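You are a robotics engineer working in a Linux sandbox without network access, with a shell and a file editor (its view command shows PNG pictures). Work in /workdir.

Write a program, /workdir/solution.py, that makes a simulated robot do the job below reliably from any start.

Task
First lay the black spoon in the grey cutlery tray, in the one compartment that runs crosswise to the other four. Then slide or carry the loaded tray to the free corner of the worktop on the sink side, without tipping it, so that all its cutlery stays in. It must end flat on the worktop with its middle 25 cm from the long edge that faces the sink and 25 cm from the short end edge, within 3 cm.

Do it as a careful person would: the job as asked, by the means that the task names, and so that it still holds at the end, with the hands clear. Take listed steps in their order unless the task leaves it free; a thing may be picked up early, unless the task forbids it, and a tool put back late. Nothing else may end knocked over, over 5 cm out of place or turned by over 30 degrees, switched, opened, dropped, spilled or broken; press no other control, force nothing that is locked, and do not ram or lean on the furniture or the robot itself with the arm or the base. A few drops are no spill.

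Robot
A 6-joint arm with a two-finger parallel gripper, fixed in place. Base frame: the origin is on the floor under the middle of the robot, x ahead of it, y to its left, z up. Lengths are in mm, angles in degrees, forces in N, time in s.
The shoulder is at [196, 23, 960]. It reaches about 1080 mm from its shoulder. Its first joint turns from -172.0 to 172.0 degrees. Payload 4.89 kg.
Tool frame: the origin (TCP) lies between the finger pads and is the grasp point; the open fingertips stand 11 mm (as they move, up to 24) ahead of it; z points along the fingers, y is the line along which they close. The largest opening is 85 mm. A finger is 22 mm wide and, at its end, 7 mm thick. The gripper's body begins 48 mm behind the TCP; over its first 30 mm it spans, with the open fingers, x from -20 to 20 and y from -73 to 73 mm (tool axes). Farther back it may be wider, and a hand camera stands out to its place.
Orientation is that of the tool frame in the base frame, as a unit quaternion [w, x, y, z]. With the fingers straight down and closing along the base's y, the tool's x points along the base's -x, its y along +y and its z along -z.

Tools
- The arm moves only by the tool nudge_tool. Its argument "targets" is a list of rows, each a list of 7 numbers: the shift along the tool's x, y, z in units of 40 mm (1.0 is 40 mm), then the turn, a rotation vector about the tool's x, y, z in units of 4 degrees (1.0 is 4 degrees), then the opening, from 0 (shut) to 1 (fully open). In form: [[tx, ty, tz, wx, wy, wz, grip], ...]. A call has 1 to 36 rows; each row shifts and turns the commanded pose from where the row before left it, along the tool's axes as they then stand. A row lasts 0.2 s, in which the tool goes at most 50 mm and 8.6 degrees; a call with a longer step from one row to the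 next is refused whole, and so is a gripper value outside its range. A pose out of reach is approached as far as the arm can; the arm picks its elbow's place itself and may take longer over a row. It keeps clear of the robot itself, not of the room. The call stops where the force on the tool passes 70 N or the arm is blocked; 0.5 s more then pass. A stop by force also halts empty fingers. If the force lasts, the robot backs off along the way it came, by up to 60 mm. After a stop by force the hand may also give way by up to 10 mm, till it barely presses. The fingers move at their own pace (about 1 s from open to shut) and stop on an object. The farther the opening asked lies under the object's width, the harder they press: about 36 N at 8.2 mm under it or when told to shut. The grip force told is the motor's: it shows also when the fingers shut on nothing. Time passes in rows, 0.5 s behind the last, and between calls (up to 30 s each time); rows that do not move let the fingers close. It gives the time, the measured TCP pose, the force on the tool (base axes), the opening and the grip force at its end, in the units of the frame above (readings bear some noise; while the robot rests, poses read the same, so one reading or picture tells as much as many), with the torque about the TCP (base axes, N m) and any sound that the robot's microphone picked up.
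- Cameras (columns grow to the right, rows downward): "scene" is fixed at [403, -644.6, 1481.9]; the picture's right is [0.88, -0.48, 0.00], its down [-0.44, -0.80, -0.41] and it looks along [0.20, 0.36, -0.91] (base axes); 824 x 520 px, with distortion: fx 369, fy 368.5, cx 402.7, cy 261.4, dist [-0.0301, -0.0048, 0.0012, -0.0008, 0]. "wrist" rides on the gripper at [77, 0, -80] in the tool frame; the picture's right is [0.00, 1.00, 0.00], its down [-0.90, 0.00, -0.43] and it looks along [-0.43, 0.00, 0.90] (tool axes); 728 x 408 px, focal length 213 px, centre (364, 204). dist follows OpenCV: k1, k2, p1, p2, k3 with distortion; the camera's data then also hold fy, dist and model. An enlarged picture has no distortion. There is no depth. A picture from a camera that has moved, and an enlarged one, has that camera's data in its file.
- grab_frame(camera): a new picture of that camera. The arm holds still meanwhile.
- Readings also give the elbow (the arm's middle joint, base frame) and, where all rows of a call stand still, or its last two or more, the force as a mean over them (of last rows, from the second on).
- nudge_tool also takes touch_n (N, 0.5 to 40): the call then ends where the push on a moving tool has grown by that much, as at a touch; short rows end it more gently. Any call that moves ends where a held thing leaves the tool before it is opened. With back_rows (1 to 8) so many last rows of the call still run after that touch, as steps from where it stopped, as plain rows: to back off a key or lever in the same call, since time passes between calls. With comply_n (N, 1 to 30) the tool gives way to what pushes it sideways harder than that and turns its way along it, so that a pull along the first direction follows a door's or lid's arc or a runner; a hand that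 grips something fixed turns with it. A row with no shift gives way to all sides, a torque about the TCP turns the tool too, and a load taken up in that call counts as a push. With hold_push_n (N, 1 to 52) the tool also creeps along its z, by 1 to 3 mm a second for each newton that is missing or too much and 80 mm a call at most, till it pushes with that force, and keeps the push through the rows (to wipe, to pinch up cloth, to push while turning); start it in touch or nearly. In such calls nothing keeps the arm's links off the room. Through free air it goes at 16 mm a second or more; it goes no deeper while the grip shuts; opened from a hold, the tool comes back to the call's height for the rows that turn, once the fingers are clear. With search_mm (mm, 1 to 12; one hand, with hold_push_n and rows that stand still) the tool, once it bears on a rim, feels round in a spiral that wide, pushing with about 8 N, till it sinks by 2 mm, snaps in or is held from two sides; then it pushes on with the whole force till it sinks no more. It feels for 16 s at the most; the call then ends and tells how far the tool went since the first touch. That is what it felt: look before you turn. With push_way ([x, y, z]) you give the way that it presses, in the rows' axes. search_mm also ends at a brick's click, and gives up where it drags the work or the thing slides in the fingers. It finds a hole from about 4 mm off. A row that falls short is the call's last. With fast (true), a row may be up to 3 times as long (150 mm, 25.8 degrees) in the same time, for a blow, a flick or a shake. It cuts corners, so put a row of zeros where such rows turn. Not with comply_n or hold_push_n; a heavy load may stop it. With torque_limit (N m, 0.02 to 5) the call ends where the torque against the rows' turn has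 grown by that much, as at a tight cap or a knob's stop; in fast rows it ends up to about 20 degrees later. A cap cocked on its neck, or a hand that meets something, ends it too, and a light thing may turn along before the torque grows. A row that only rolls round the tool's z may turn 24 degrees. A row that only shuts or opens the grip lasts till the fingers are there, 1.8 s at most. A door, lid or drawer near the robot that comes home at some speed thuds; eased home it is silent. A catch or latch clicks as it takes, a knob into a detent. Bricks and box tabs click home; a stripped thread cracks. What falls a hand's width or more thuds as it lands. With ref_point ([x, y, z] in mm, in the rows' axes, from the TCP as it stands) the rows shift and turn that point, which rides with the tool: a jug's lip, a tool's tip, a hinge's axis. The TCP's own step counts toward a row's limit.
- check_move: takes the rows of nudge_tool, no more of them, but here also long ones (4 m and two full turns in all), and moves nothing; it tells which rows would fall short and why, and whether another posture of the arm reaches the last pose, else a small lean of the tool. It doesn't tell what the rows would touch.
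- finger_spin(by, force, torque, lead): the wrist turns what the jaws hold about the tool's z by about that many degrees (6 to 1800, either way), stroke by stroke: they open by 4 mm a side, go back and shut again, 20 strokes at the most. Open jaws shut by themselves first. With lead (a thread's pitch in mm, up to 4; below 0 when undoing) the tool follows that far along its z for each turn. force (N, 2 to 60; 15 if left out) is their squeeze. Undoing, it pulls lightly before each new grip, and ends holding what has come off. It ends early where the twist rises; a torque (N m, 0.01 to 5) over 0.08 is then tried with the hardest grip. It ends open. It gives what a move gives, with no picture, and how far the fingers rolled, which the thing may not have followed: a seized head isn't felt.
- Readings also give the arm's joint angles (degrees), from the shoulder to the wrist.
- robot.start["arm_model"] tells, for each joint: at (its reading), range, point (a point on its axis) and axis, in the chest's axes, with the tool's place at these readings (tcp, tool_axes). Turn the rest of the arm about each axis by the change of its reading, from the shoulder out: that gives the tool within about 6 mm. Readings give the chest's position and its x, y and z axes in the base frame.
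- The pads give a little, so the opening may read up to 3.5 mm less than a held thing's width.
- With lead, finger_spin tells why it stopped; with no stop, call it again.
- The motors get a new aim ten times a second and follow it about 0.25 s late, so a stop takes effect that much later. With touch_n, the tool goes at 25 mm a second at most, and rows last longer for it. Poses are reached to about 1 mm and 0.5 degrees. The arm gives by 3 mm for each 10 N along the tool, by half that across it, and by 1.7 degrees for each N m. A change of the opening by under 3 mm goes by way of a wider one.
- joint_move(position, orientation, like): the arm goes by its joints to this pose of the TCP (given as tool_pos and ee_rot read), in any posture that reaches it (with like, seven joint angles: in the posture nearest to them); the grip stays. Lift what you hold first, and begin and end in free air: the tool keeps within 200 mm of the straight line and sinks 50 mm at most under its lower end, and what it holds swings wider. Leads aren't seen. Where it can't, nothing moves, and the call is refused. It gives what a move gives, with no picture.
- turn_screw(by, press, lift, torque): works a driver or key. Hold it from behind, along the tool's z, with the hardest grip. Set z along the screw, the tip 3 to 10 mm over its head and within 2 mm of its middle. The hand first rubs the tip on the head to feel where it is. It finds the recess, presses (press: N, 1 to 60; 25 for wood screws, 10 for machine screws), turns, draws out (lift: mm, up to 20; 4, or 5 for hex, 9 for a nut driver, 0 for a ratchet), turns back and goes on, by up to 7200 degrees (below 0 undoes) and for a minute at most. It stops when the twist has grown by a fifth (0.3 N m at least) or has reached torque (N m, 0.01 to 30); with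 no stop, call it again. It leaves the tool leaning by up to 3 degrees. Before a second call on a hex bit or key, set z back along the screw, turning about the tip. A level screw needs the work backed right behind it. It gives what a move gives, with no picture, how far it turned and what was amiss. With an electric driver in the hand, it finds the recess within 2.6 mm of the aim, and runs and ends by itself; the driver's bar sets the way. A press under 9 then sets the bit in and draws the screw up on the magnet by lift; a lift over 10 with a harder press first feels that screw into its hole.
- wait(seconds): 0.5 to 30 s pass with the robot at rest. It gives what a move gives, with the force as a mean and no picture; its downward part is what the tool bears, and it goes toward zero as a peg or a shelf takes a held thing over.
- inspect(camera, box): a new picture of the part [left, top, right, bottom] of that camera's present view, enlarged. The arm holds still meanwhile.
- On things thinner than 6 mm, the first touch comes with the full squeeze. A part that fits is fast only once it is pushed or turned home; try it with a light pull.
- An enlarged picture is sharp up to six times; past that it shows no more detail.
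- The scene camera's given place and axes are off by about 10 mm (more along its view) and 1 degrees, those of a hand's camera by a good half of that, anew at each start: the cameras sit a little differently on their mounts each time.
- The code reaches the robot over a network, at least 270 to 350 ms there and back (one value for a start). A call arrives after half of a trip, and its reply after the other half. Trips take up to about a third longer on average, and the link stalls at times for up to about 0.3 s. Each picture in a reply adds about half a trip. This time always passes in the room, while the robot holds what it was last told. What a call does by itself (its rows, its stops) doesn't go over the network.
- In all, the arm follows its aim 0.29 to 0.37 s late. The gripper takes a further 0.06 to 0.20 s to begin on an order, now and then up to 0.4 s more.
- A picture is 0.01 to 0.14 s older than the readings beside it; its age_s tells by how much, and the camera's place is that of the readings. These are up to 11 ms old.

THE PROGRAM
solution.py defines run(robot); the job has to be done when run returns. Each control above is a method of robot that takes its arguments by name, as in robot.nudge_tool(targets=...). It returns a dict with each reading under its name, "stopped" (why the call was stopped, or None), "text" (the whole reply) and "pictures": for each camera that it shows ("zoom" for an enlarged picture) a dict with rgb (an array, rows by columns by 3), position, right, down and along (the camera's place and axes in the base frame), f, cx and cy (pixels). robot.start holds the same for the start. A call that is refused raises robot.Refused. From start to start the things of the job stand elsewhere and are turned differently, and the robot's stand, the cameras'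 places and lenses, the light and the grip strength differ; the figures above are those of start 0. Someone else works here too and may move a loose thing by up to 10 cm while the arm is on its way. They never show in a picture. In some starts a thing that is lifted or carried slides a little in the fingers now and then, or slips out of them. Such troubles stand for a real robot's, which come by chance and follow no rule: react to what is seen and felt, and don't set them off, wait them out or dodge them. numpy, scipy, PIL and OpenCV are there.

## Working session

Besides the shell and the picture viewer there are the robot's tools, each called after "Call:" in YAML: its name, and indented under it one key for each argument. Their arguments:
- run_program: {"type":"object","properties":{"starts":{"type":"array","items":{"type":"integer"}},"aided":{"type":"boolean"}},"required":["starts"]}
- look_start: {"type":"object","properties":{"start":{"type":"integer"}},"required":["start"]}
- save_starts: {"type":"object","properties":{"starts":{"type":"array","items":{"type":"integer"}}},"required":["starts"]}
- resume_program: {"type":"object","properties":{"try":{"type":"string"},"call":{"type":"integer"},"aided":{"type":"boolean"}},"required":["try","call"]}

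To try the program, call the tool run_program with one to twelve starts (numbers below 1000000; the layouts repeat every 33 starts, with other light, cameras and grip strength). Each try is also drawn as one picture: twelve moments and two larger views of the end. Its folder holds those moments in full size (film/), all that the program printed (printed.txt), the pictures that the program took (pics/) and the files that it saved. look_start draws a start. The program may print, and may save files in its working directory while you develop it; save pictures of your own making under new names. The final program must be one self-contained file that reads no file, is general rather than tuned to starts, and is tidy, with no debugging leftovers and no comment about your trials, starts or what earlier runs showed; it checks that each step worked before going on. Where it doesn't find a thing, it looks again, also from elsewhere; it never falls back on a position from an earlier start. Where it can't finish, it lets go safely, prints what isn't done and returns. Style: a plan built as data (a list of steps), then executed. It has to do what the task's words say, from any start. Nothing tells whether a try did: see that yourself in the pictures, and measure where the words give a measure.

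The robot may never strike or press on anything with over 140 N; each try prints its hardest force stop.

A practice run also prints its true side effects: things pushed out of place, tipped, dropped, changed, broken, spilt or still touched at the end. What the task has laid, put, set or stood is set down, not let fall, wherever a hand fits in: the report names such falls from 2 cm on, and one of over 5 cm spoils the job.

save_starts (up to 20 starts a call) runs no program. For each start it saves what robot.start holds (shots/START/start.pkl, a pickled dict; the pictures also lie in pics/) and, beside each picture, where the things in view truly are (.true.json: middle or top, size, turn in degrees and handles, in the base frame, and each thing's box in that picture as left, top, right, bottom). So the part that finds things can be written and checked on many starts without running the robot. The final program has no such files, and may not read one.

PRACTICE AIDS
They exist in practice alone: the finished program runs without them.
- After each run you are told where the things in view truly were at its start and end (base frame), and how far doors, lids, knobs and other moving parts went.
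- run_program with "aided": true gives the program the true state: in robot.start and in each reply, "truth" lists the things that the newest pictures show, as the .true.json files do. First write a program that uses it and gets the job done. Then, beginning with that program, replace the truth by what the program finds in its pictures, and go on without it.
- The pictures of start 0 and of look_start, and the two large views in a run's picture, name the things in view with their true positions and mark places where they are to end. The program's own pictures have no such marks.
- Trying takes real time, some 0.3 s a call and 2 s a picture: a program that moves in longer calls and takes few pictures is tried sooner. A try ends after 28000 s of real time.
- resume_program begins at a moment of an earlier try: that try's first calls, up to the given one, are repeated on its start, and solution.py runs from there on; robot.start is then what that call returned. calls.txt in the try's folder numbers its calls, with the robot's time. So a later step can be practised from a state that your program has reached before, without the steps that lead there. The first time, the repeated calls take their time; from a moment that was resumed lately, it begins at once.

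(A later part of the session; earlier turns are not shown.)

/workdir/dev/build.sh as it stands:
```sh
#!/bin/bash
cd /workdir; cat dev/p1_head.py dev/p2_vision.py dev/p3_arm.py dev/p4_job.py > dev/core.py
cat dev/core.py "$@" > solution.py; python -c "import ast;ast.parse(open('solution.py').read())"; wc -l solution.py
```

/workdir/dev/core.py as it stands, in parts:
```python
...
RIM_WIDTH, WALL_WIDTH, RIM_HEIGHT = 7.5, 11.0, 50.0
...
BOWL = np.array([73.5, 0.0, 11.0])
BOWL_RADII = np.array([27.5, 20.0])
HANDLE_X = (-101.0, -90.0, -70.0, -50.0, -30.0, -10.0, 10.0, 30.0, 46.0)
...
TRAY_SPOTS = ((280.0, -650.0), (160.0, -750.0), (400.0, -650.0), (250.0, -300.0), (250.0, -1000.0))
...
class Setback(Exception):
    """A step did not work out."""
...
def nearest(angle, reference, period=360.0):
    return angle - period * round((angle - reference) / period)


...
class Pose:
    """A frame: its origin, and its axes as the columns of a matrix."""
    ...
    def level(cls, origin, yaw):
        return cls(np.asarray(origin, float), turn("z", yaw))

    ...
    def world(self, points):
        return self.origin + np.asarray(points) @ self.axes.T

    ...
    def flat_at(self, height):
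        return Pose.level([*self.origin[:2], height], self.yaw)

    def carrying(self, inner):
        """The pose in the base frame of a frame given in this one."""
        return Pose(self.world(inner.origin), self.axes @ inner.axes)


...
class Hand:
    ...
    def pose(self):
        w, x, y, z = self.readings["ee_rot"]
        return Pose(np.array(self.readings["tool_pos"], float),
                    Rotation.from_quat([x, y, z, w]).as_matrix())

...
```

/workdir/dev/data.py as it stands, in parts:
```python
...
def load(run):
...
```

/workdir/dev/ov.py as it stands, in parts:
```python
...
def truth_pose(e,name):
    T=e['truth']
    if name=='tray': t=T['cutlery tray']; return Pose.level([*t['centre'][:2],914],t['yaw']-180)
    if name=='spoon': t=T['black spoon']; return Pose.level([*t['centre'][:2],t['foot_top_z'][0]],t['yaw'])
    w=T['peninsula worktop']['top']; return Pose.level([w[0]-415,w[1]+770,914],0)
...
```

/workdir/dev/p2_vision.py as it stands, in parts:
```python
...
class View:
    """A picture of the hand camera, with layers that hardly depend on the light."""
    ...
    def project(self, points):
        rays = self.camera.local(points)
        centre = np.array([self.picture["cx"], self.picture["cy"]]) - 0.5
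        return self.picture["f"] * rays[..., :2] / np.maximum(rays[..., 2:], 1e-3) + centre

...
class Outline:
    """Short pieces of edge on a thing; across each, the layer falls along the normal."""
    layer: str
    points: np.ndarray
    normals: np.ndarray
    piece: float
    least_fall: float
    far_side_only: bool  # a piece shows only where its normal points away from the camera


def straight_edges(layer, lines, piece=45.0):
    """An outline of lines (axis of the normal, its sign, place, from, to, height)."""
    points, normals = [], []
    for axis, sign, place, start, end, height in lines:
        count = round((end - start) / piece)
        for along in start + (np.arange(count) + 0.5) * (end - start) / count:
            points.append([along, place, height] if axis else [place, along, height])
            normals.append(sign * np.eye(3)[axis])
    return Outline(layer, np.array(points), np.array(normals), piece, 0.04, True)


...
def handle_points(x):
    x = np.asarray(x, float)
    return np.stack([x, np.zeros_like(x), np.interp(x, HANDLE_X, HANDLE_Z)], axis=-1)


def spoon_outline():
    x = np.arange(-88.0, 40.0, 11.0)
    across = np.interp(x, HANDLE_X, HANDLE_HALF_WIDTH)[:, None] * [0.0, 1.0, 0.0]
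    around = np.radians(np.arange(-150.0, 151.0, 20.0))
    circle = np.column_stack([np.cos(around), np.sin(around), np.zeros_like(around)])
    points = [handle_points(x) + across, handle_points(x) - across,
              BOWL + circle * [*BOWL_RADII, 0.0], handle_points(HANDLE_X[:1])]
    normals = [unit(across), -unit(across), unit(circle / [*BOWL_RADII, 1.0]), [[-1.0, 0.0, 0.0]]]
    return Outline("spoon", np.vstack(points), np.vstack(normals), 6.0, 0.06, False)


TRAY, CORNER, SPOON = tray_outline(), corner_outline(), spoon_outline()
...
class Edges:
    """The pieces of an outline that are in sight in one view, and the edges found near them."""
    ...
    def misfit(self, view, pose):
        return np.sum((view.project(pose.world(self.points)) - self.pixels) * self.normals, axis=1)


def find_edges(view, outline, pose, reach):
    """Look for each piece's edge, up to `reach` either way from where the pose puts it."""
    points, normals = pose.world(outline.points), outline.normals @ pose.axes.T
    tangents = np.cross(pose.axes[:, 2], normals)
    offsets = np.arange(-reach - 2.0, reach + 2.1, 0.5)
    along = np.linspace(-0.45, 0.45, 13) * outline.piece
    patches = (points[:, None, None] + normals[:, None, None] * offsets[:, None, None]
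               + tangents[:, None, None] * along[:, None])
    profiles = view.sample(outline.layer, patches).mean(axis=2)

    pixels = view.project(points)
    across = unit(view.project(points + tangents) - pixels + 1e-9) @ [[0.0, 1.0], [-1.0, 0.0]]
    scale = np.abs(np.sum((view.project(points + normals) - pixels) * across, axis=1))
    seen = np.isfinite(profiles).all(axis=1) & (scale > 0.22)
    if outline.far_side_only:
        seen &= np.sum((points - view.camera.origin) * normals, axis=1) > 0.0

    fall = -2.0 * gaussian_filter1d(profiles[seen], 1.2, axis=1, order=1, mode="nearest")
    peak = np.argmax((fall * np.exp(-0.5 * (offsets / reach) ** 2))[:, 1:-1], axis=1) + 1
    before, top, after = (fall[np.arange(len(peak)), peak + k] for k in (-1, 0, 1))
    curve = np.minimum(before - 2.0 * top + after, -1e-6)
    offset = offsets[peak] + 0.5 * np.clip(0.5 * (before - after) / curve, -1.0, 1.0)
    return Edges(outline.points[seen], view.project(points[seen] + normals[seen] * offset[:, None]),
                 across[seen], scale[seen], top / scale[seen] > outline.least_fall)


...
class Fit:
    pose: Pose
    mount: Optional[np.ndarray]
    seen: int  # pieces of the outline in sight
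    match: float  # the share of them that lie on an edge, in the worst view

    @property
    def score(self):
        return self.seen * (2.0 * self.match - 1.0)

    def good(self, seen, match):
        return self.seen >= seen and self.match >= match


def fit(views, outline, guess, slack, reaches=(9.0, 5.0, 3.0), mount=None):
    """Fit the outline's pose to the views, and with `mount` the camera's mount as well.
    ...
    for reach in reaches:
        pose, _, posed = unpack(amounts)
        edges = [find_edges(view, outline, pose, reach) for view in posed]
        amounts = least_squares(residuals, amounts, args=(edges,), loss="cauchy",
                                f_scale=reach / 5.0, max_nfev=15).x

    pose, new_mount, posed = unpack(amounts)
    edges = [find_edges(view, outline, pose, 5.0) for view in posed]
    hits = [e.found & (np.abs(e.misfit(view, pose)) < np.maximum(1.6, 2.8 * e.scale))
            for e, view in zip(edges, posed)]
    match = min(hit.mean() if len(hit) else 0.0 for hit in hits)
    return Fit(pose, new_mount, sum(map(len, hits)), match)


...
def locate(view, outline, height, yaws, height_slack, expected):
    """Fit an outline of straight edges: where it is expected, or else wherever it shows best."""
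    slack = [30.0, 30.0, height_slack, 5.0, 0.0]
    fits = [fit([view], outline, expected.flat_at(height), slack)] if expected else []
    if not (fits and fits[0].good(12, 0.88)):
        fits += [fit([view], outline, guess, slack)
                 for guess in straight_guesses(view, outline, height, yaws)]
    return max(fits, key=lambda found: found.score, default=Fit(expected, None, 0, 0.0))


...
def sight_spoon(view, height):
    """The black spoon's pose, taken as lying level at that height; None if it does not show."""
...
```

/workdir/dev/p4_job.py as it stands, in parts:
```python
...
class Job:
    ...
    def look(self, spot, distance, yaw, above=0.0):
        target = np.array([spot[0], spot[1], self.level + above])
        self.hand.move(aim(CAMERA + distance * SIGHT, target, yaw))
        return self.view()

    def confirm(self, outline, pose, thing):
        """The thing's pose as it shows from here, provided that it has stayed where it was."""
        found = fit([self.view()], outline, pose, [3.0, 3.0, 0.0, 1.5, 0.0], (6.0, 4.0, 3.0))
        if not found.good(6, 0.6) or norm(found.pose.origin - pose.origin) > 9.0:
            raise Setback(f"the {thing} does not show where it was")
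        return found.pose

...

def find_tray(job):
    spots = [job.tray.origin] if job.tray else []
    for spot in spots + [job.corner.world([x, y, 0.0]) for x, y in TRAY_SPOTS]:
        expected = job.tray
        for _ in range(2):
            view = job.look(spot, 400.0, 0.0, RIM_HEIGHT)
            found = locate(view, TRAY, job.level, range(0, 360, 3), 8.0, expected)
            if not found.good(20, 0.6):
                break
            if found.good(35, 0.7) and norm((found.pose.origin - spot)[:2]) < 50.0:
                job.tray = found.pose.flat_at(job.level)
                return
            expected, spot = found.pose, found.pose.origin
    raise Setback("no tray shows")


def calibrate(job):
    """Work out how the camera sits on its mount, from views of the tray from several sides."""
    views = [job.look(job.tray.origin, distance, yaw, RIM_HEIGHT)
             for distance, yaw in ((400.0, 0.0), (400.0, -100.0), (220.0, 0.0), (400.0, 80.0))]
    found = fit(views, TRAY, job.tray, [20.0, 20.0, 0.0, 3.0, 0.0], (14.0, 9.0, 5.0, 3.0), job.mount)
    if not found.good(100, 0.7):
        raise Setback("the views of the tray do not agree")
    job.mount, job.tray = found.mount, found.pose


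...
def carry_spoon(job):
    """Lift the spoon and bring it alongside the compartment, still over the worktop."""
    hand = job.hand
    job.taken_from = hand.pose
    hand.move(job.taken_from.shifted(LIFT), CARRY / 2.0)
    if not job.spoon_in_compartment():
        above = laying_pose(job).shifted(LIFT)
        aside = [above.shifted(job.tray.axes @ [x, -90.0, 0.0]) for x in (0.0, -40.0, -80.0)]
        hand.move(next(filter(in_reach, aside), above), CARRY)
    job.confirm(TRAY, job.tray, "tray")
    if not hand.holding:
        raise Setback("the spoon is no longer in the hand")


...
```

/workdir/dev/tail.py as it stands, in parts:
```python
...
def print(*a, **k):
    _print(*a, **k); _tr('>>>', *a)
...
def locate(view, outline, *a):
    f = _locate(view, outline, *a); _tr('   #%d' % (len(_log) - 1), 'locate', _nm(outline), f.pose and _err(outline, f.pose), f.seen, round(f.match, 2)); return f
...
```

```bash
cd /workdir; python - <<'E'
s=open('dev/p2_vision.py').read()
s=s.replace('''    points: np.ndarray
    pixels: np.ndarray
''','''    points: np.ndarray
    facing_x: np.ndarray
    pixels: np.ndarray
''')
s=s.replace('''        return np.sum((view.project(pose.world(self.points)) - self.pixels) * self.normals, axis=1)
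''','''        return np.sum((view.project(pose.world(self.points)) - self.pixels) * self.normals, axis=1)

    def match(self, view, pose):
        """The share of pieces that lie on an edge, among those that face the worse way."""
        hit = self.found & (np.abs(self.misfit(view, pose)) < np.maximum(1.6, 2.8 * self.scale))
        groups = (hit[self.facing_x], hit[~self.facing_x])
        return min((group.mean() for group in groups if len(group) >= 4), default=0.0)
''')
s=s.replace('''    return Edges(outline.points[seen], view.project(points[seen] + normals[seen] * offset[:, None]),
                 across[seen], scale[seen], top / scale[seen] > outline.least_fall)
''','''    return Edges(outline.points[seen], np.abs(outline.normals[seen, 0]) > 0.7,
                 view.project(points[seen] + normals[seen] * offset[:, None]),
                 across[seen], scale[seen], top / scale[seen] > outline.least_fall)
''')
s=s.replace('''    hits = [e.found & (np.abs(e.misfit(view, pose)) < np.maximum(1.6, 2.8 * e.scale))
            for e, view in zip(edges, posed)]
    match = min(hit.mean() if len(hit) else 0.0 for hit in hits)
    return Fit(pose, new_mount, sum(map(len, hits)), match)
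''','''    return Fit(pose, new_mount, sum(len(e.points) for e in edges),
               min(e.match(view, pose) for e, view in zip(edges, posed)))
''')
s=s.replace("match: float  # the share of them that lie on an edge, in the worst view","match: float  # in the worst view")
open('dev/p2_vision.py','w').write(s)
s=open('dev/p4_job.py').read()
s=s.replace('''        expected = job.tray
''','').replace("8.0, expected)","8.0, job.tray)").replace("            expected, spot = found.pose, found.pose.origin\n","            spot = found.pose.origin\n")
open('dev/p4_job.py','w').write(s)
E
dev/build.sh dev/tail.py; cat > dev/t_sp.py <<'E'
import sys,glob,time; sys.path.insert(0,'dev')
import core; from core import *
from data import load; from ov import truth_pose
for run in ['runs/006_start0']+sorted(glob.glob('runs/007_*')):
    L=load(run); C=[e for e in L if e['name']=='cal'][:4]; tp=truth_pose(C[0],'tray')
    V=[View(e['pic'],np.zeros(6)) for e in C]
    g=fit(V[:1],TRAY,tp,[30,30,8,5,0]).pose.flat_at(914)
    f=fit(V,TRAY,g,[20,20,0,3,0],(14,9,5,3),np.zeros(6)); m=f.mount; line=run[5:].ljust(12)+'cal %.2f'%f.match
    for e in L:
        n=e['name']; v=View(e['pic'],m)
        if n in ('pregrasp','around','above2','pregrip'):
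            o,k=(SPOON,'spoon') if n in('pregrasp','around') else (TRAY,'tray')
            f=fit([v],o,truth_pose(e,k),[3,3,0,1.5,0],(6,4,3)); line+=' %s %d %.2f'%(n[:2]+n[-1],f.seen,f.match)
        if n in ('spoon','check','final'):
            tp=truth_pose(e,'spoon'); p=sight_spoon(v,914)
            line+=' %s '%n[:2]+('NONE' if not p else '%.2f/%.0f'%(fit([v],SPOON,p,[3,3,0,1,0]).match,norm((p.origin-tp.origin)[:2])))
    print(line)
E
(python dev/t_loc.py > /tmp/loc.txt &) ; python dev/t_sp.py; sleep 150; cat /tmp/loc.txt
```

```text
979 solution.py
006_start0  cal 0.94 sp 0.86/3 prp 19 1.00 ard 15 1.00 ab2 7 1.00 ch 0.71/2 prp 10 1.00 fi 0.71/1
007_start1  cal 0.93 sp 0.86/2 prp 23 1.00 prp 19 1.00 ard 13 1.00 sp 0.71/2 prp 19 1.00 ard 19 1.00 sp 0.71/2 prp 19 1.00 ard 19 1.00 sp 0.71/3 prp 19 1.00 ard 19 1.00 prp 12 0.92 fi NONE
007_start10 cal 0.93 sp 0.71/3 prp 24 0.83 ard 18 1.00 ab2 7 1.00 ch 1.00/2 prp 10 0.80 fi 0.91/1
007_start15 cal 0.94 sp 1.00/1 prp 19 1.00 ard 12 1.00 sp 1.00/1 prp 19 1.00 ard 12 1.00 ab2 5 0.00 ch 1.00/1 prp 10 1.00 fi 0.86/2
007_start17 cal 0.87 sp 1.00/1 prp 23 1.00 ard 16 1.00 ab2 5 0.00 ch 0.86/1 prp 10 0.90 fi NONE
007_start19 cal 0.94 sp 1.00/3 prp 22 1.00 ard 12 1.00 ab2 6 1.00 ch 1.00/2 prp 12 1.00 fi 0.86/2
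007_start2  cal 1.00 sp 0.86/2 prp 24 0.89 ard 16 1.00 ab2 10 1.00 ch 0.71/1 prp 10 1.00 fi 0.71/3
007_start22 cal 0.94 sp 0.94/1 prp 26 0.91 ard 16 0.92 sp 0.86/1 prp 25 0.95 ard 16 1.00 sp 0.86/1 prp 26 0.75 ard 16 0.75 ab2 10 0.83 ch 1.00/1 prp 10 1.00 fi 0.94/2
007_start3  cal 0.87 sp 0.86/1 prp 8 0.75 prp 22 0.83 ard 17 0.91 ab2 5 0.00 ch 0.71/2 prp 10 0.90 fi 0.86/1
007_start4  cal 1.00 sp 1.00/3 prp 21 1.00 ard 14 1.00 ab2 7 1.00 ch 0.71/2 prp 10 1.00 fi 0.71/3
007_start7  cal 0.87 sp 0.86/2 prp 5 1.00 prp 21 1.00 ard 14 1.00 ab2 9 1.00 ch 0.86/1 prp 10 1.00 fi 0.71/2
006_start0   19 1.00 31 0.63 | 45 0.94 45 0.72 | 50 0.94 50 0.72 | 50 1.00 50 0.67 |
007_start1   32 1.00 31 0.89 | 31 0.95 40 0.68 | 50 1.00 50 0.72 | 50 1.00 50 0.67 |
007_start10  22 1.00 28 0.63 | 43 1.00 43 0.72 | 50 1.00 50 0.72 | 50 1.00 50 0.67 |
007_start15  19 1.00 28 0.74 | 49 1.00 50 0.78 | 50 0.94 50 0.72 | 50 0.88 50 0.67 |
007_start17  10 1.00 10 1.00 | 50 1.00 50 0.67 | 50 0.94 50 0.67 | 50 1.00 50 0.67 |
007_start19  -- ---- 10 1.00 | 45 0.94 36 0.93 | 50 0.94 41 0.88 | 50 1.00 50 0.67 |
007_start2   50 1.00 40 0.93 | 25 0.74 37 0.48 | 50 1.00 50 0.67 | 50 1.00 50 0.67 |
007_start22  23 1.00 23 0.67 | 43 0.94 42 0.71 | 50 0.94 50 0.67 | 50 0.94 50 0.67 |
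007_start3   38 1.00 38 0.85 | 31 0.84 31 0.67 | 50 0.88 50 0.72 | 50 1.00 50 0.67 |
007_start4   22 1.00 28 0.84 | 43 1.00 43 0.78 | 50 1.00 50 0.67 | 50 1.00 50 0.78 |
007_start7   50 1.00 50 0.67 | 17 1.00 25 0.40 | 50 1.00 50 0.67 | 50 1.00 50 0.72 |
```

```bash
cd /workdir; python - <<'E'
s=open('dev/p2_vision.py').read()
s=s.replace('''    normals: np.ndarray
    piece: float
''','''    normals: np.ndarray
    groups: np.ndarray  # each group of pieces has to match by itself
    piece: float
''')
s=s.replace('''    return Outline(layer, np.array(points), np.array(normals), piece, 0.04, True)''','''    normals = np.array(normals)
    return Outline(layer, np.array(points), normals, normals[:, 0] != 0.0, piece, 0.04, True)''')
s=s.replace("np.arange(-150.0, 151.0, 20.0)","np.arange(-135.0, 136.0, 18.0)")
s=s.replace('''    points = [handle_points(x) + across, handle_points(x) - across,
              BOWL + circle * [*BOWL_RADII, 0.0], handle_points(HANDLE_X[:1])]
''','''    points = np.vstack([handle_points(x) + across, handle_points(x) - across,
                        BOWL + circle * [*BOWL_RADII, 0.0], handle_points(HANDLE_X[:1])])
''')
s=s.replace('''Outline("spoon", np.vstack(points), np.vstack(normals), 6.0, 0.06, False)''','''Outline("spoon", points, np.vstack(normals), np.zeros(len(points)), 6.0, 0.06, False)''')
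s=s.replace("    facing_x: np.ndarray\n","    groups: np.ndarray\n")
s=s.replace('''        """The share of pieces that lie on an edge, among those that face the worse way."""''','''        """The share of pieces that lie on an edge, in the worst group."""''')
s=s.replace("groups = (hit[self.facing_x], hit[~self.facing_x])","groups = [hit[self.groups == group] for group in np.unique(self.groups)]")
s=s.replace("np.abs(outline.normals[seen, 0]) > 0.7,","outline.groups[seen],")
open('dev/p2_vision.py','w').write(s)
s=open('dev/p4_job.py').read()
s=s.replace('''    job.confirm(TRAY, job.tray, "tray")
    if not hand.holding:''','''    if not hand.holding:''')
s=s.replace("found.good(35, 0.7)","found.good(43, 0.8)")
open('dev/p4_job.py','w').write(s)
s=open('dev/p2_vision.py').read().replace("fits[0].good(12, 0.88)","fits[0].good(12, 0.87)")
open('dev/p2_vision.py','w').write(s)
E
dev/build.sh dev/tail.py;  python dev/t_sp.py
```

```text
980 solution.py
006_start0  cal 0.94 sp 0.95/2 prp 19 1.00 ard 15 1.00 ab2 7 1.00 ch 0.95/1 prp 10 1.00 fi 0.95/1
007_start1  cal 0.93 sp 0.98/1 prp 23 1.00 prp 19 1.00 ard 13 1.00 sp 0.98/2 prp 19 1.00 ard 19 1.00 sp 0.98/2 prp 19 1.00 ard 19 1.00 sp 0.95/3 prp 19 1.00 ard 19 1.00 prp 12 0.92 fi NONE
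007_start10 cal 0.93 sp 0.98/3 prp 24 1.00 ard 18 1.00 ab2 7 1.00 ch 1.00/5 prp 10 0.80 fi 0.90/1
007_start15 cal 0.94 sp 1.00/1 prp 19 1.00 ard 12 1.00 sp 1.00/1 prp 19 1.00 ard 12 1.00 ab2 5 0.00 ch 1.00/1 prp 10 1.00 fi 0.95/2
007_start17 cal 0.87 sp 1.00/1 prp 23 1.00 ard 16 1.00 ab2 5 0.00 ch 0.98/1 prp 10 0.90 fi NONE
007_start19 cal 0.94 sp 1.00/3 prp 22 1.00 ard 12 1.00 ab2 6 1.00 ch 1.00/1 prp 12 1.00 fi 0.95/2
007_start2  cal 1.00 sp 0.93/2 prp 24 0.88 ard 14 0.86 ab2 10 1.00 ch 0.95/1 prp 10 1.00 fi 0.95/3
007_start22 cal 0.94 sp 0.95/1 prp 25 0.92 ard 16 0.94 sp 0.98/1 prp 24 0.96 ard 16 0.94 sp 0.98/1 prp 24 0.96 ard 16 0.94 ab2 10 0.83 ch 1.00/1 prp 10 1.00 fi 0.95/2
007_start3  cal 0.87 sp 0.98/12 prp 10 0.80 prp 22 0.95 ard 17 0.94 ab2 5 0.00 ch 0.95/1 prp 10 0.90 fi 0.98/0
007_start4  cal 1.00 sp 1.00/2 prp 21 1.00 ard 14 1.00 ab2 7 1.00 ch 0.95/2 prp 10 1.00 fi 0.90/3
007_start7  cal 0.87 sp 1.00/1 prp 5 1.00 prp 21 1.00 ard 14 1.00 ab2 9 1.00 ch 0.98/1 prp 10 1.00 fi 0.93/2
```

```bash
cd /workdir; python - <<'E'
s=open('dev/p4_job.py').read()
a=s.index('def find_tray'); b=s.index('def calibrate')
s=s[:a]+'''def find_tray(job):
    """Find the tray, and measure it in a view from over its middle."""
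    spots = [job.tray] if job.tray else []
    for spot in spots + [job.corner.carrying(Pose.level([x, y, 0.0], 0.0)) for x, y in TRAY_SPOTS]:
        for _ in range(3):
            view = job.look(spot.origin, 400.0, nearest(spot.yaw, 0.0, 180.0), RIM_HEIGHT)
            found = locate(view, TRAY, job.level, range(0, 360, 3), 8.0, job.tray)
            if not found.good(15, 0.6):
                break
            if found.good(38, 0.8) and norm((found.pose.origin - spot.origin)[:2]) < 40.0:
                job.tray = found.pose.flat_at(job.level)
                return
            spot = found.pose
    raise Setback("no tray shows")


'''+s[b:]
open('dev/p4_job.py','w').write(s)
E
dev/build.sh dev/tail.py
```

```text
981 solution.py
```

Call:
run_program:
  starts: [1,15,22,19,17,7]
  aided: true

```text
start 1: the program ran to its end; ended at 203 s after 91 calls; force stops 0; side effects: none; picture: runs/011_start1/film.png
truly, at the start (base frame, mm): black spoon middle [599.0, -540.0, 925.0], turned -46.0 degrees; tray top [589.0, -390.0, 918.0], turned 180.0 degrees; cutlery tray middle [589.0, -252.0, 939.0], turned 180.0 degrees; peninsula worktop top [765.0, -370.0, 914.0], turned 180.0 degrees; fork middle [539.0, -219.0, 929.0], turned 90.0 degrees; fork middle [571.0, -219.0, 929.0], turned 90.0 degrees
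truly, at the end (base frame, mm): black spoon middle [596.0, 13.0, 929.0], turned 1.0 degrees; tray top [599.0, 14.0, 918.0], turned 180.0 degrees; cutlery tray middle [599.0, 152.0, 939.0], turned 180.0 degrees; peninsula worktop top [765.0, -370.0, 914.0], turned 180.0 degrees; fork middle [582.0, 185.0, 929.0], turned 90.0 degrees; dessert spoon middle [633.0, 184.0, 927.0], turned 90.0 degrees; fork middle [550.0, 185.0, 929.0], turned 90.0 degrees; kitchen scale tare button middle [904.0, 191.0, 933.0], slid to -0.0 (shut 0.0, open 2.0); plastic board middle [990.0, -80.0, 919.0], turned -88.0 degrees
truly, parts that move: kitchen scale tare button slides from 0 (shut) to 2 (open) mm: -0 at the start, -0 to -0 on the way, -0 at the end
Could not carry the spoon to the tray: stopped in row 11: the held thing left the tool; the commanded pose is now the measured one
The tray's middle is 250 mm from the long edge and 247 mm from the end edge.
Done: the spoon lies in the crosswise compartment and the tray stands at the corner.

start 15: the program ran to its end; ended at 317 s after 138 calls; force stops 0; side effects: none; picture: runs/011_start15/film.png
truly, at the start (base frame, mm): black spoon middle [649.0, -608.0, 925.0], turned -16.0 degrees; tray top [679.0, -504.0, 918.0], turned 180.0 degrees; cutlery tray middle [679.0, -366.0, 939.0], turned 180.0 degrees; fork middle [661.0, -333.0, 929.0], turned 90.0 degrees; dessert spoon middle [713.0, -333.0, 927.0], turned 90.0 degrees
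truly, at the end (base frame, mm): black spoon middle [649.0, -90.0, 929.0], turned 1.0 degrees; tray top [652.0, -89.0, 918.0], turned 180.0 degrees; cutlery tray middle [653.0, 49.0, 939.0], turned 180.0 degrees; peninsula worktop top [815.0, -470.0, 914.0], turned 180.0 degrees; fork middle [635.0, 82.0, 929.0], turned 90.0 degrees; dessert spoon middle [688.0, 82.0, 927.0], turned 90.0 degrees; fork middle [603.0, 82.0, 929.0], turned 90.0 degrees; kitchen scale tare button middle [915.0, 65.0, 933.0], slid to -0.0 (shut 0.0, open 2.0); plastic board middle [1040.0, -180.0, 919.0], turned -88.0 degrees; kitchen scale middle [1001.0, 120.0, 923.0], turned -90.0 degrees
truly, parts that move: kitchen scale tare button slides from 0 (shut) to 2 (open) mm: -0 at the start, -0 to -0 on the way, -0 at the end
Could not lay the spoon in the compartment: stopped in row 6: the held thing left the tool; the commanded pose is now the measured one
Could not draw the spoon clear of the tray: the arm fell 65 mm short
Could not lay the spoon in the compartment: stopped in row 1: the held thing left the tool; the commanded pose is now the measured one
Could not slide the tray to the corner: something held the tray back
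The tray's middle is 250 mm from the long edge and 249 mm from the end edge.
Done: the spoon lies in the crosswise compartment and the tray stands at the corner.

start 22: the program ran to its end; ended at 227 s after 97 calls; force stops 0; side effects: none; picture: runs/011_start22/film.png
truly, at the start (base frame, mm): black spoon middle [639.0, -781.0, 925.0], turned 95.0 degrees; tray top [667.0, -416.0, 918.0], turned 180.0 degrees; cutlery tray middle [667.0, -278.0, 939.0], turned 180.0 degrees; peninsula worktop top [765.0, -420.0, 914.0], turned 180.0 degrees; fork middle [617.0, -245.0, 929.0], turned 90.0 degrees; fork middle [649.0, -245.0, 929.0], turned 90.0 degrees; dessert spoon middle [701.0, -245.0, 927.0], turned 90.0 degrees
truly, at the end (base frame, mm): black spoon middle [600.0, -37.0, 929.0], turned -179.0 degrees; tray top [599.0, -36.0, 918.0], turned -180.0 degrees; cutlery tray middle [598.0, 102.0, 939.0], turned -180.0 degrees; peninsula worktop top [765.0, -420.0, 914.0], turned 180.0 degrees; dessert spoon middle [632.0, 135.0, 927.0], turned 90.0 degrees; fork middle [580.0, 134.0, 929.0], turned 91.0 degrees; fork middle [548.0, 134.0, 929.0], turned 91.0 degrees; plastic board middle [990.0, -130.0, 919.0], turned -88.0 degrees; kitchen scale tare button middle [990.0, 115.0, 933.0], slid to -0.0 (shut 0.0, open 2.0)
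truly, parts that move: curry jar flip lid turns from 0 (shut) to 170 (open) degrees: 152 at the start, 152 to 152 on the way, 152 at the end; curry jar inner flap turns from 0 (shut) to 110 (open) degrees: -0 at the start, -0 to -0 on the way, -0 at the end; kitchen scale tare button slides from 0 (shut) to 2 (open) mm: -0 at the start, -0 to -0 on the way, -0 at the end
Could not lay the spoon in the compartment: stopped in row 11: the held thing left the tool; the commanded pose is now the measured one
The tray's middle is 249 mm from the long edge and 248 mm from the end edge.
Done: the spoon lies in the crosswise compartment and the tray stands at the corner.

start 19: the program ran to its end; ended at 188 s after 77 calls; force stops 0; side effects: none; picture: runs/011_start19/film.png
truly, at the start (base frame, mm): black spoon middle [702.0, -730.0, 925.0], turned -21.0 degrees; tray top [767.0, -452.0, 918.0], turned 180.0 degrees; cutlery tray middle [767.0, -314.0, 939.0], turned 180.0 degrees; peninsula worktop top [815.0, -470.0, 914.0], turned 180.0 degrees; fork middle [749.0, -281.0, 929.0], turned 90.0 degrees; dessert spoon middle [801.0, -281.0, 927.0], turned 90.0 degrees
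truly, at the end (base frame, mm): black spoon middle [646.0, -93.0, 929.0], turned 1.0 degrees; tray top [646.0, -89.0, 918.0], turned 180.0 degrees; cutlery tray middle [647.0, 49.0, 939.0], turned 180.0 degrees; peninsula worktop top [815.0, -470.0, 914.0], turned 180.0 degrees; fork middle [629.0, 83.0, 929.0], turned 90.0 degrees; dessert spoon middle [681.0, 82.0, 927.0], turned 90.0 degrees; fork middle [597.0, 83.0, 929.0], turned 90.0 degrees; kitchen scale tare button middle [1009.0, 65.0, 933.0], slid to -0.0 (shut 0.0, open 2.0); plastic board middle [1040.0, -180.0, 919.0], turned -88.0 degrees
truly, parts that move: curry jar inner flap turns from 0 (shut) to 110 (open) degrees: -0 at the start, -0 to -0 on the way, -0 at the end; curry jar flip lid turns from 0 (shut) to 170 (open) degrees: 152 at the start, 152 to 152 on the way, 152 at the end; kitchen scale tare button slides from 0 (shut) to 2 (open) mm: -0 at the start, -0 to -0 on the way, -0 at the end
The tray's middle is 246 mm from the long edge and 248 mm from the end edge.
Done: the spoon lies in the crosswise compartment and the tray stands at the corner.

start 17: the program ran to its end; ended at 210 s after 90 calls; force stops 0; side effects: none; picture: runs/011_start17/film.png
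truly, at the start (base frame, mm): black spoon middle [767.0, -664.0, 925.0], turned -173.0 degrees; tray top [726.0, -400.0, 918.0], turned 180.0 degrees; cutlery tray middle [726.0, -262.0, 939.0], turned 180.0 degrees; peninsula worktop top [815.0, -420.0, 914.0], turned 180.0 degrees
truly, at the end (base frame, mm): black spoon middle [649.0, -30.0, 929.0], turned -177.0 degrees; tray top [649.0, -37.0, 918.0], turned -180.0 degrees; cutlery tray middle [647.0, 101.0, 939.0], turned -180.0 degrees; peninsula worktop top [815.0, -420.0, 914.0], turned 180.0 degrees; dessert spoon middle [681.0, 134.0, 927.0], turned 90.0 degrees; fork middle [629.0, 134.0, 929.0], turned 90.0 degrees; fork middle [597.0, 133.0, 929.0], turned 90.0 degrees; kitchen scale tare button middle [907.0, 115.0, 933.0], slid to -0.0 (shut 0.0, open 2.0); kitchen scale middle [993.0, 170.0, 923.0], turned -90.0 degrees; plastic board middle [1040.0, -130.0, 919.0], turned -88.0 degrees
truly, parts that move: kitchen scale tare button slides from 0 (shut) to 2 (open) mm: -0 at the start, -0 to -0 on the way, -0 at the end; curry jar flip lid turns from 0 (shut) to 170 (open) degrees: 152 at the start, 152 to 152 on the way, 152 at the end; curry jar inner flap turns from 0 (shut) to 110 (open) degrees: -0 at the start, -0 to -0 on the way, -0 at the end
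Could not grip the spoon: the spoon does not show where it was
The tray's middle is 247 mm from the long edge and 248 mm from the end edge.
Done: the spoon lies in the crosswise compartment and the tray stands at the corner.

start 7: the program ran to its end; ended at 205 s after 79 calls; force stops 0; side effects: none; picture: runs/011_start7/film.png
truly, at the start (base frame, mm): black spoon middle [495.0, -768.0, 925.0], turned 14.0 degrees; tray top [440.0, -612.0, 918.0], turned 180.0 degrees; cutlery tray middle [440.0, -474.0, 939.0], turned 180.0 degrees; peninsula worktop top [715.0, -420.0, 914.0], turned 180.0 degrees; fork middle [390.0, -441.0, 929.0], turned 90.0 degrees
truly, at the end (base frame, mm): black spoon middle [546.0, -40.0, 929.0], turned 0.0 degrees; tray top [547.0, -41.0, 918.0], turned 180.0 degrees; cutlery tray middle [548.0, 97.0, 939.0], turned 180.0 degrees; peninsula worktop top [715.0, -420.0, 914.0], turned 180.0 degrees; dessert spoon middle [582.0, 130.0, 927.0], turned 90.0 degrees; fork middle [530.0, 131.0, 929.0], turned 90.0 degrees; fork middle [498.0, 131.0, 929.0], turned 90.0 degrees; kitchen scale tare button middle [777.0, 115.0, 933.0], slid to -0.0 (shut 0.0, open 2.0); kitchen scale middle [863.0, 170.0, 923.0], turned -90.0 degrees; plastic board middle [940.0, -130.0, 919.0], turned -88.0 degrees
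truly, parts that move: kitchen scale tare button slides from 0 (shut) to 2 (open) mm: -0 at the start, -0 to -0 on the way, -0 at the end
The tray's middle is 250 mm from the long edge and 251 mm from the end edge.
Done: the spoon lies in the crosswise compartment and the tray stands at the corner.
```

```bash
cd /workdir; cut -c1-150 runs/011_start15/trace.txt | sed -E 's/ +/ /g; s/array//'
```

```text
find the worktop's free corner t 0.0
 #0 locate corner [401.7 304.4 900. -0.6] 13 1.0
feel the worktop's height t 3.9
 move [530.4 183. 864. ] err [ 0.1 -0.7 74. ] F [0.3, 0.1, 0.2] w 0.0 t 15.3 stopped in row 14: the force on the tool
 level 914.000095999424
find the tray t 17.9
 #1 locate tray [-2.9 -7.3 7.2 -0.3] 50 1.0
calibrate the hand camera t 22.1
 #5 calibrate tray [-0.8 -0.4 0. -0.4] 157 0.9 shift 7.2 [ 9.2 -7.4 5.5 -0.8 -0.3 0. ]
measure the corner t 41.0
 #6 locate corner [ 4.2 -0.5 0. -0.2] 13 1.0
measure the tray t 45.7
 #7 locate tray [-0.8 -0.3 -0.7 -0.4] 50 1.0
find the spoon t 50.3
 #8 sight (([ 0. , -0.8, 0. , -0.5, 0. ]), 2.07)
 #10 measure_spoon spoon [-0.1 -0.5 -0.2 -0.6 0. ] 82 1.0 shift 0.9 
 #10 measure_spoon spoon [-0.1 -0.5 -0.2 -0.6 0. ] 82 1.0 shift 27.4 
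 #10 measure_spoon spoon [-0.1 -0.5 -0.2 -0.6 0. ] 82 1.0 shift 55.8 
 #10 measure_spoon spoon [-0.7 -0.3 0. -0.6 0. ] 82 1.0 shift 0.7 
choose a grip on the spoon t 59.5
 Grasp(along=5.0, tip_height=8.0, opening=30.0, pitch=0, roll=0.0, flip=0.0)
grip the spoon t 59.5
 #11 confirm spoon [-0.7 -0.8 0. -0.7 0. ] 21 1.0 shift 0.5 
 move [ 653.1 -610.2 946. ] err [-1.1 -0.8 -0.8] F [0.9, 0.4, 0.1] w 30.1 t 73.4 
 #12 confirm spoon [-0.9 -0.9 0. -0.6 0. ] 12 1.0 shift 0.2 
 width 6.5
carry the spoon to the tray t 76.3
lay the spoon in the compartment t 81.1
 move [ 682.3 -505.3 1020. ] err [ 0.1 -0.4 -0.6] F [0.7, -0.6, -0.3] w 0.0 t 83.3 stopped in row 6: the held thing left th
>>> Could not lay the spoon in the compartment: stopped in row 6: the held thing left the tool; the commanded pose is now the measured one
measure the tray t 83.3
 #13 locate tray [-1. -0.6 -0.5 -0.4] 50 0.94
find the spoon t 86.1
 #14 sight (([-0.3, 0.2, 0. , -0.4, 0. ]), 1.85)
 #16 measure_spoon spoon [ 0.1 -0. -0.8 -0.4 0. ] 82 1.0 shift 1.1 
 #16 measure_spoon spoon [-0.3 -0.1 0. -0.4 0. ] 82 1.0 shift 0.4 
draw the spoon clear of the tray t 94.8
 move [ 686. -568.2 937.5] err [0.1 1.4 5.8] F [-0.3, 0.3, 1.7] w 0.0 t 109.9 stopped in row 22: the force on the tool
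 move [ 685.6 -636.8 942.8] err [-1. 0.6 0.4] F [1.1, 0.9, 3.8] w 0.0 t 115.0 
 move [ 684.6 -636.2 1012.5] err [ -0.2 0.1 -64.7] F [-0.3, 0.0, 0.0] w 0.0 t 116.2 
>>> Could not draw the spoon clear of the tray: the arm fell 65 mm short
 move [ 684.4 -636.1 1012.5] err [ -2.1 1. -52.2] F [-0.2, 0.1, 0.1] w 0.0 t 117.6 
measure the tray t 117.6
 #17 locate tray [-0.8 -0.4 -0.9 -0.4] 50 1.0
find the spoon t 121.6
 #18 sight (([-1. , 0.2, 0. , -0.2, 0. ]), 1.97)
 #20 measure_spoon spoon [-0.5 0.3 -0.7 -0.1 0. ] 82 1.0 shift 1.3 
 #20 measure_spoon spoon [-0.4 0.3 -0.7 -0.1 0. ] 82 1.0 shift 27.1 
 #20 measure_spoon spoon [-0.4 0.3 -0.7 -0.1 0. ] 82 1.0 shift 54.8 
 #20 measure_spoon spoon [-1.1 0.4 0. -0.1 0. ] 82 1.0 shift 0.6 
choose a grip on the spoon t 130.6
 Grasp(along=5.0, tip_height=1.0, opening=30.0, pitch=0, roll=0.0, flip=0.0)
grip the spoon t 130.6
 #21 confirm spoon [-1. 0.1 0. -0.1 0. ] 19 1.0 shift 0.3 
 move [ 620. -628.4 939. ] err [-0.6 -0.2 -1. ] F [-0.2, -0.1, -0.1] w 30.0 t 146.5 
 #22 confirm spoon [-1. -0.1 0. -0.1 0. ] 12 1.0 shift 0.2 
 width 6.7
carry the spoon to the tray t 149.3
lay the spoon in the compartment t 153.6
 move [ 682.3 -505.4 949.6] err [-0.8 0. 70.1] F [-0.3, -0.8, -0.3] w 0.1 t 156.8 stopped in row 1: the held thing left th
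>>> Could not lay the spoon in the compartment: stopped in row 1: the held thing left the tool; the commanded pose is now the measured one
measure the tray t 156.8
 #23 locate tray [-0.7 -0.3 -0.8 -0.4] 50 1.0
find the spoon t 159.7
 #24 sight (([ 2. , 0.3, -4. , -0.7, 0. ]), 1.4)
 #26 measure_spoon spoon [-0.9 -0.1 -1.4 -0.8 0. ] 82 1.0 shift 2.9 
 #26 measure_spoon spoon [-0.9 -0.1 -1.5 -0.8 0. ] 82 1.0 shift 22.4 
 #26 measure_spoon spoon [-0.9 -0.1 -1.5 -0.8 0. ] 82 1.0 shift 48.0 
 #26 measure_spoon spoon [-0.8 -0.2 0. -0.8 0. ] 82 1.0 shift 0.1 
choose a grip on the spoon t 168.5
 Grasp(along=-25.0, tip_height=12.0, opening=20.0, pitch=0, roll=0.0, flip=0.0)
grip the spoon t 168.5
 #27 confirm spoon [-0.3 -0.5 0. -0.8 0. ] 15 1.0 shift 0.6 
 move [ 624.7 -504.2 954. ] err [ 1.7 -0.2 -0.8] F [0.2, 0.3, 0.7] w 20.1 t 183.0 
 #28 confirm spoon [-0.3 -1.3 0. -1.1 0. ] 9 0.89 shift 0.8 
 width 6.5
carry the spoon to the tray t 185.8
lay the spoon in the compartment t 188.2
 move [ 652.3 -505.1 954. ] err [-0.1 -0.7 -0.2] F [0.1, -0.5, -0.3] w 6.5 t 195.0 
see the spoon in the compartment t 199.2
 #29 locate tray [-0.8 -0.1 -1. -0.4] 50 1.0
 #30 sight (([ 0.8, -0.6, -4. , -0.2, 0. ]), 1.33)
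 #32 measure_spoon spoon [-1. -0. -0.7 -0.2 0. ] 82 1.0 shift 3.6 
 #32 measure_spoon spoon [-1. -0. -0.7 -0.2 0. ] 82 1.0 shift 21.4 
 #32 measure_spoon spoon [-1. -0. -0.7 -0.2 0. ] 82 1.0 shift 48.2 
 #32 measure_spoon spoon [-1. -0. 0. -0.2 0. ] 82 1.0 shift 0.0 
look at the tray again t 210.4
 #33 locate tray [-0.7 -0.3 -0.7 -0.4] 50 1.0
grip the tray t 215.0
 #34 confirm tray [-1.6 -0.8 0. -0.2] 16 1.0 shift 1.1 
 move [ 677.3 -376.8 970. ] err [-0.3 -1. -0.1] F [0.4, -0.4, 0.2] w 26.2 t 229.7 
 width 3.5
slide the tray to the corner t 231.9
 move [ 651.3 -377.7 970. ] err [ 0.7 -0.1 0.1] F [1.4, 0.5, 0.6] w 3.5 t 234.7 
 move [652.9 37.5 970. ] err [ -0.5 -59.7 -0.1] F [0.4, 2.0, 3.2] w 3.5 t 255.9 stopped in row 20: the force on the tool
>>> Could not slide the tray to the corner: something held the tray back
look at the tray again t 260.1
 #35 locate tray [ 1.3 0.8 0. -0.2] 48 1.0
 #36 locate tray [-0.7 0.1 1.1 -0.3] 50 0.91
grip the tray t 272.1
 #37 confirm tray [-1.7 -0.8 0. -0.3] 16 0.83 shift 1.3 
 move [651.3 -21.8 970. ] err [-0.2 -0.1 0.3] F [0.6, -0.3, -0.1] w 26.1 t 289.3 
 width 3.3
slide the tray to the corner t 291.5
 move [652.8 -22. 970.3] err [-0.5 -0.3 -0.2] F [-1.0, 1.1, 0.6] w 3.3 t 293.2 
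 move [653.1 38.3 970.3] err [-0.2 -0.3 -0.1] F [-0.2, -1.8, 0.0] w 3.3 t 297.8 
see the tray in its place t 301.9
 #38 locate tray [-0.3 0.1 0.1 -0.7] 50 1.0
>>> The tray's middle is 250 mm from the long edge and 249 mm from the end edge.
see the spoon still in the compartment t 305.7
 #39 locate tray [-0.3 -0.2 0.1 -0.7] 50 1.0
 #40 sight (([-0.3, 0.3, -4. , -0.5, 0. ]), 1.31)
 #42 measure_spoon spoon [-0.5 0.3 -0.4 -0.5 0. ] 82 1.0 shift 3.9 
 #42 measure_spoon spoon [-0.5 0.3 -0.4 -0.5 0. ] 82 1.0 shift 20.5 
 #42 measure_spoon spoon [-0.5 0.3 -0.4 -0.5 0. ] 82 1.0 shift 46.6 
 #42 measure_spoon spoon [-0.5 0.3 0. -0.5 0. ] 82 1.0 shift 0.0 
>>> Done: the spoon lies in the crosswise compartment and the tray stands at the corner.
```

```bash
cd /workdir; for s in 1 22 17; do echo == $s; sed -n '/^find the spoon/,/^see the spoon in/p' runs/011_start$s/trace.txt | awk '/^look at the tray/{exit}1' | cut -c1-140 | sed -E 's/ +/ /g; s/array//' | grep -vE "measure_spoon.*shift [0-9][0-9]\."; done
```

```text
== 1
find the spoon t 49.9
 #8 sight (([-1.2, 0.5, -0.1, -0.2, 0. ]), 1.37)
 #10 measure_spoon spoon [-0.1 0.2 -3.8 -0.4 0. ] 82 0.98 shift 3.9 
 #10 measure_spoon spoon [-1.3 0.7 -0.1 -0.3 0. ] 82 0.98 shift 1.3 
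choose a grip on the spoon t 59.2
 Grasp(along=5.0, tip_height=8.0, opening=30.0, pitch=0, roll=0.0, flip=0.0)
grip the spoon t 59.2
 #11 confirm spoon [-0.1 -0.8 -0.1 -0.4 0. ] 19 1.0 shift 1.9 
 move [ 602.3 -544.4 945.9] err [-0.7 0.4 1.6] F [-0.1, 0.6, 0.5] w 30.2 t 73.3 
 #12 confirm spoon [-0.2 -0.6 -0.1 -0.1 0. ] 15 1.0 shift 0.2 
 width 6.4
carry the spoon to the tray t 76.1
 move [ 593.4 -481.1 1019.9] err [ 0.4 1.1 -1.1] F [0.4, 0.0, -0.1] w 0.2 t 81.8 stopped in row 11: the held thing left t
>>> Could not carry the spoon to the tray: stopped in row 11: the held thing left the tool; the commanded pose is now the measured one
measure the tray t 81.8
 #13 locate tray [-0.4 -0.4 -0.5 0. ] 50 0.94
find the spoon t 84.8
 #14 sight (([-1.5, -0.7, -0.1, 0.6, 0. ]), 1.52)
 #16 measure_spoon spoon [ 0.3 -0.9 -2.9 0.6 0. ] 82 1.0 shift 3.4 
 #16 measure_spoon spoon [-1.5 -0.8 -0.1 0.5 0. ] 82 1.0 shift 1.8 
choose a grip on the spoon t 93.5
 Grasp(along=5.0, tip_height=1.0, opening=20.0, pitch=0, roll=0.0, flip=0.0)
grip the spoon t 93.5
 #17 confirm spoon [ 0.6 -1.5 -0.1 0.5 0. ] 19 1.0 shift 2.2 
 move [ 560.5 -488.6 938.9] err [ 0.3 -2.7 0.6] F [-0.2, 0.4, 0.2] w 20.2 t 108.5 
 #18 confirm spoon [ 0.5 -1.9 -0.1 0.6 0. ] 12 1.0 shift 0.4 
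 width 6.2
carry the spoon to the tray t 111.1
lay the spoon in the compartment t 115.4
 move [ 593.7 -391.4 949.5] err [-0.1 -0.9 2.3] F [-0.3, 1.3, 0.0] w 6.2 t 122.3 
see the spoon in the compartment t 126.6
== 22
find the spoon t 49.8
 move [ 528.5 -580.9 1230. ] err [ 3.6 -1.5 -4.7] F [-0.4, -0.6, 0.4] w 0.0 t 53.4 
 #8 sight (([ 1.5, -1.1, -0.1, -0.2, 0. ]), 1.04)
 #10 measure_spoon spoon [ 1.7 -0.2 -3.4 0.1 0. ] 82 0.93 shift 3.5 
 #10 measure_spoon spoon [ 0.6 0. -0.1 0.1 0. ] 82 0.93 shift 1.1 
choose a grip on the spoon t 60.9
 Grasp(along=20.0, tip_height=8.0, opening=30.0, pitch=24, roll=0.0, flip=180.0)
grip the spoon t 60.9
 #11 confirm spoon [ 0.6 0.3 -0.1 0.2 0. ] 34 0.94 shift 0.3 
 move [ 637.3 -755. 944.7] err [-0.7 0.1 1.7] F [-0.1, 0.2, -0.5] w 30.2 t 76.2 
 #12 confirm spoon [ 0.7 0.2 -0.1 0.2 0. ] 16 0.94 shift 0.2 
 width 6.3
carry the spoon to the tray t 78.9
lay the spoon in the compartment t 87.2
 move [ 641.2 -416.3 955.4] err [-1.2 1. 35. ] F [-0.3, 0.2, 0.3] w 0.0 t 92.5 stopped in row 11: the held thing left t
>>> Could not lay the spoon in the compartment: stopped in row 11: the held thing left the tool; the commanded pose is now the measured one
measure the tray t 94.3
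 #13 locate tray [-0.1 0.3 -0.4 0.2] 50 1.0
find the spoon t 97.2
 #14 sight None
 #15 sight None
 #16 sight (([ 0.2, 1.9, -4.1, 0.6, 0. ]), 1.34)
 #18 measure_spoon spoon [ 1.1 0.5 -0.7 0.6 0. ] 82 1.0 shift 3.4 
 #18 measure_spoon spoon [ 1. 0.5 -0.1 0.4 0. ] 82 1.0 shift 0.1 
choose a grip on the spoon t 113.5
 Grasp(along=5.0, tip_height=12.0, opening=30.0, pitch=0, roll=0.0, flip=180.0)
grip the spoon t 113.5
 #19 confirm spoon [ 1.3 0.5 -0.1 0.5 0. ] 26 1.0 shift 0.3 
 move [ 676.3 -414.5 953.9] err [ 0.7 0.7 -1.7] F [-0.4, -0.1, 0.0] w 29.9 t 129.9 
 #20 confirm spoon [ 2.2 0.2 -0.1 0.3 0. ] 18 1.0 shift 0.9 
 width 6.4
carry the spoon to the tray t 132.9
lay the spoon in the compartment t 135.3
 move [ 662.2 -416.7 953.9] err [ 2. -0.1 0.3] F [-0.4, 0.0, -1.5] w 6.4 t 142.0 
see the spoon in the compartment t 146.2
== 17
find the spoon t 55.3
 #9 sight None
 #10 sight (([ 0.4, -0.4, -0.1, 0.9, 0. ]), 1.55)
 #12 measure_spoon spoon [-0.4 -1.6 -2.6 0.7 0. ] 82 1.0 shift 2.7 
 #12 measure_spoon spoon [-0.5 -1. -0.1 0.9 0. ] 82 0.98 shift 0.7 
choose a grip on the spoon t 67.5
 Grasp(along=20.0, tip_height=8.0, opening=30.0, pitch=30, roll=5.0, flip=180.0)
grip the spoon t 67.5
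 #13 confirm spoon [-0.6 -0.8 -0.1 0.7 0. ] 34 1.0 shift 0.2 
 move [ 739.4 -667.4 943.9] err [-0.3 0.7 -0.7] F [-0.1, 0.6, -0.3] w 29.8 t 82.2 
 #14 confirm spoon [-2.6 46.2 -0.1 -4.3 0. ] 13 0.0 shift 0.0 
>>> Could not grip the spoon: the spoon does not show where it was
measure the tray t 85.1
 #15 locate tray [-2.3 -0.6 -0.4 0.4] 50 1.0
find the spoon t 88.9
 #16 sight (([ 0.5, -0.5, -0.1, 0.3, 0. ]), 1.34)
 #18 measure_spoon spoon [ 0.3 -1.8 -2.8 0.1 0. ] 82 1.0 shift 2.9 
 #18 measure_spoon spoon [ 0. -0.8 -0.1 0.4 0. ] 82 1.0 shift 1.0 
choose a grip on the spoon t 98.2
 Grasp(along=20.0, tip_height=12.0, opening=30.0, pitch=30, roll=17.0, flip=180.0)
grip the spoon t 98.2
 #19 confirm spoon [-0.5 -1.1 -0.1 0.3 0. ] 33 1.0 shift 0.6 
 move [ 739.1 -713.8 946.8] err [-0.9 0.5 0.3] F [-0.8, -0.4, -1.2] w 29.8 t 113.7 
 #20 confirm spoon [-0.8 -2.2 -0.1 -0.5 0. ] 13 1.0 shift 1.1 
 width 5.6
carry the spoon to the tray t 116.5
lay the spoon in the compartment t 121.9
 move [ 695.6 -401.8 957.2] err [-0.5 2.3 -0.6] F [0.3, 0.1, -0.6] w 5.6 t 129.0 
see the spoon in the compartment t 132.9
```

```bash
cd /workdir; sed -n '100,122p' runs/011_start15/calls.txt | cut -c1-200; ls runs/011_start15 runs/011_start15/film | head -40
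```

```text
100 215.0 s nudge_tool
101 215.3 s grab_frame
102 217.5 s nudge_tool
103 221.3 s nudge_tool
104 221.7 s grab_frame
105 223.6 s nudge_tool
106 225.3 s nudge_tool
107 229.7 s nudge_tool
108 231.9 s nudge_tool
109 234.7 s nudge_tool
110 242.9 s nudge_tool
111 251.0 s nudge_tool
112 255.9 s nudge_tool
113 258.1 s nudge_tool
114 260.1 s nudge_tool
115 263.9 s nudge_tool
116 264.3 s grab_frame
117 272.1 s nudge_tool
118 272.5 s grab_frame
119 279.0 s nudge_tool
120 282.6 s nudge_tool
121 283.0 s grab_frame
122 284.9 s nudge_tool
runs/011_start15:
calls.txt
film
film.png
log.json
pics
printed.txt
solution.py
trace.txt

runs/011_start15/film:
00_0s.png
01_22s.png
02_46s.png
03_66s.png
04_86s.png
05_105s.png
06_129s.png
07_156s.png
08_186s.png
09_222s.png
10_272s.png
11_317s.png
```

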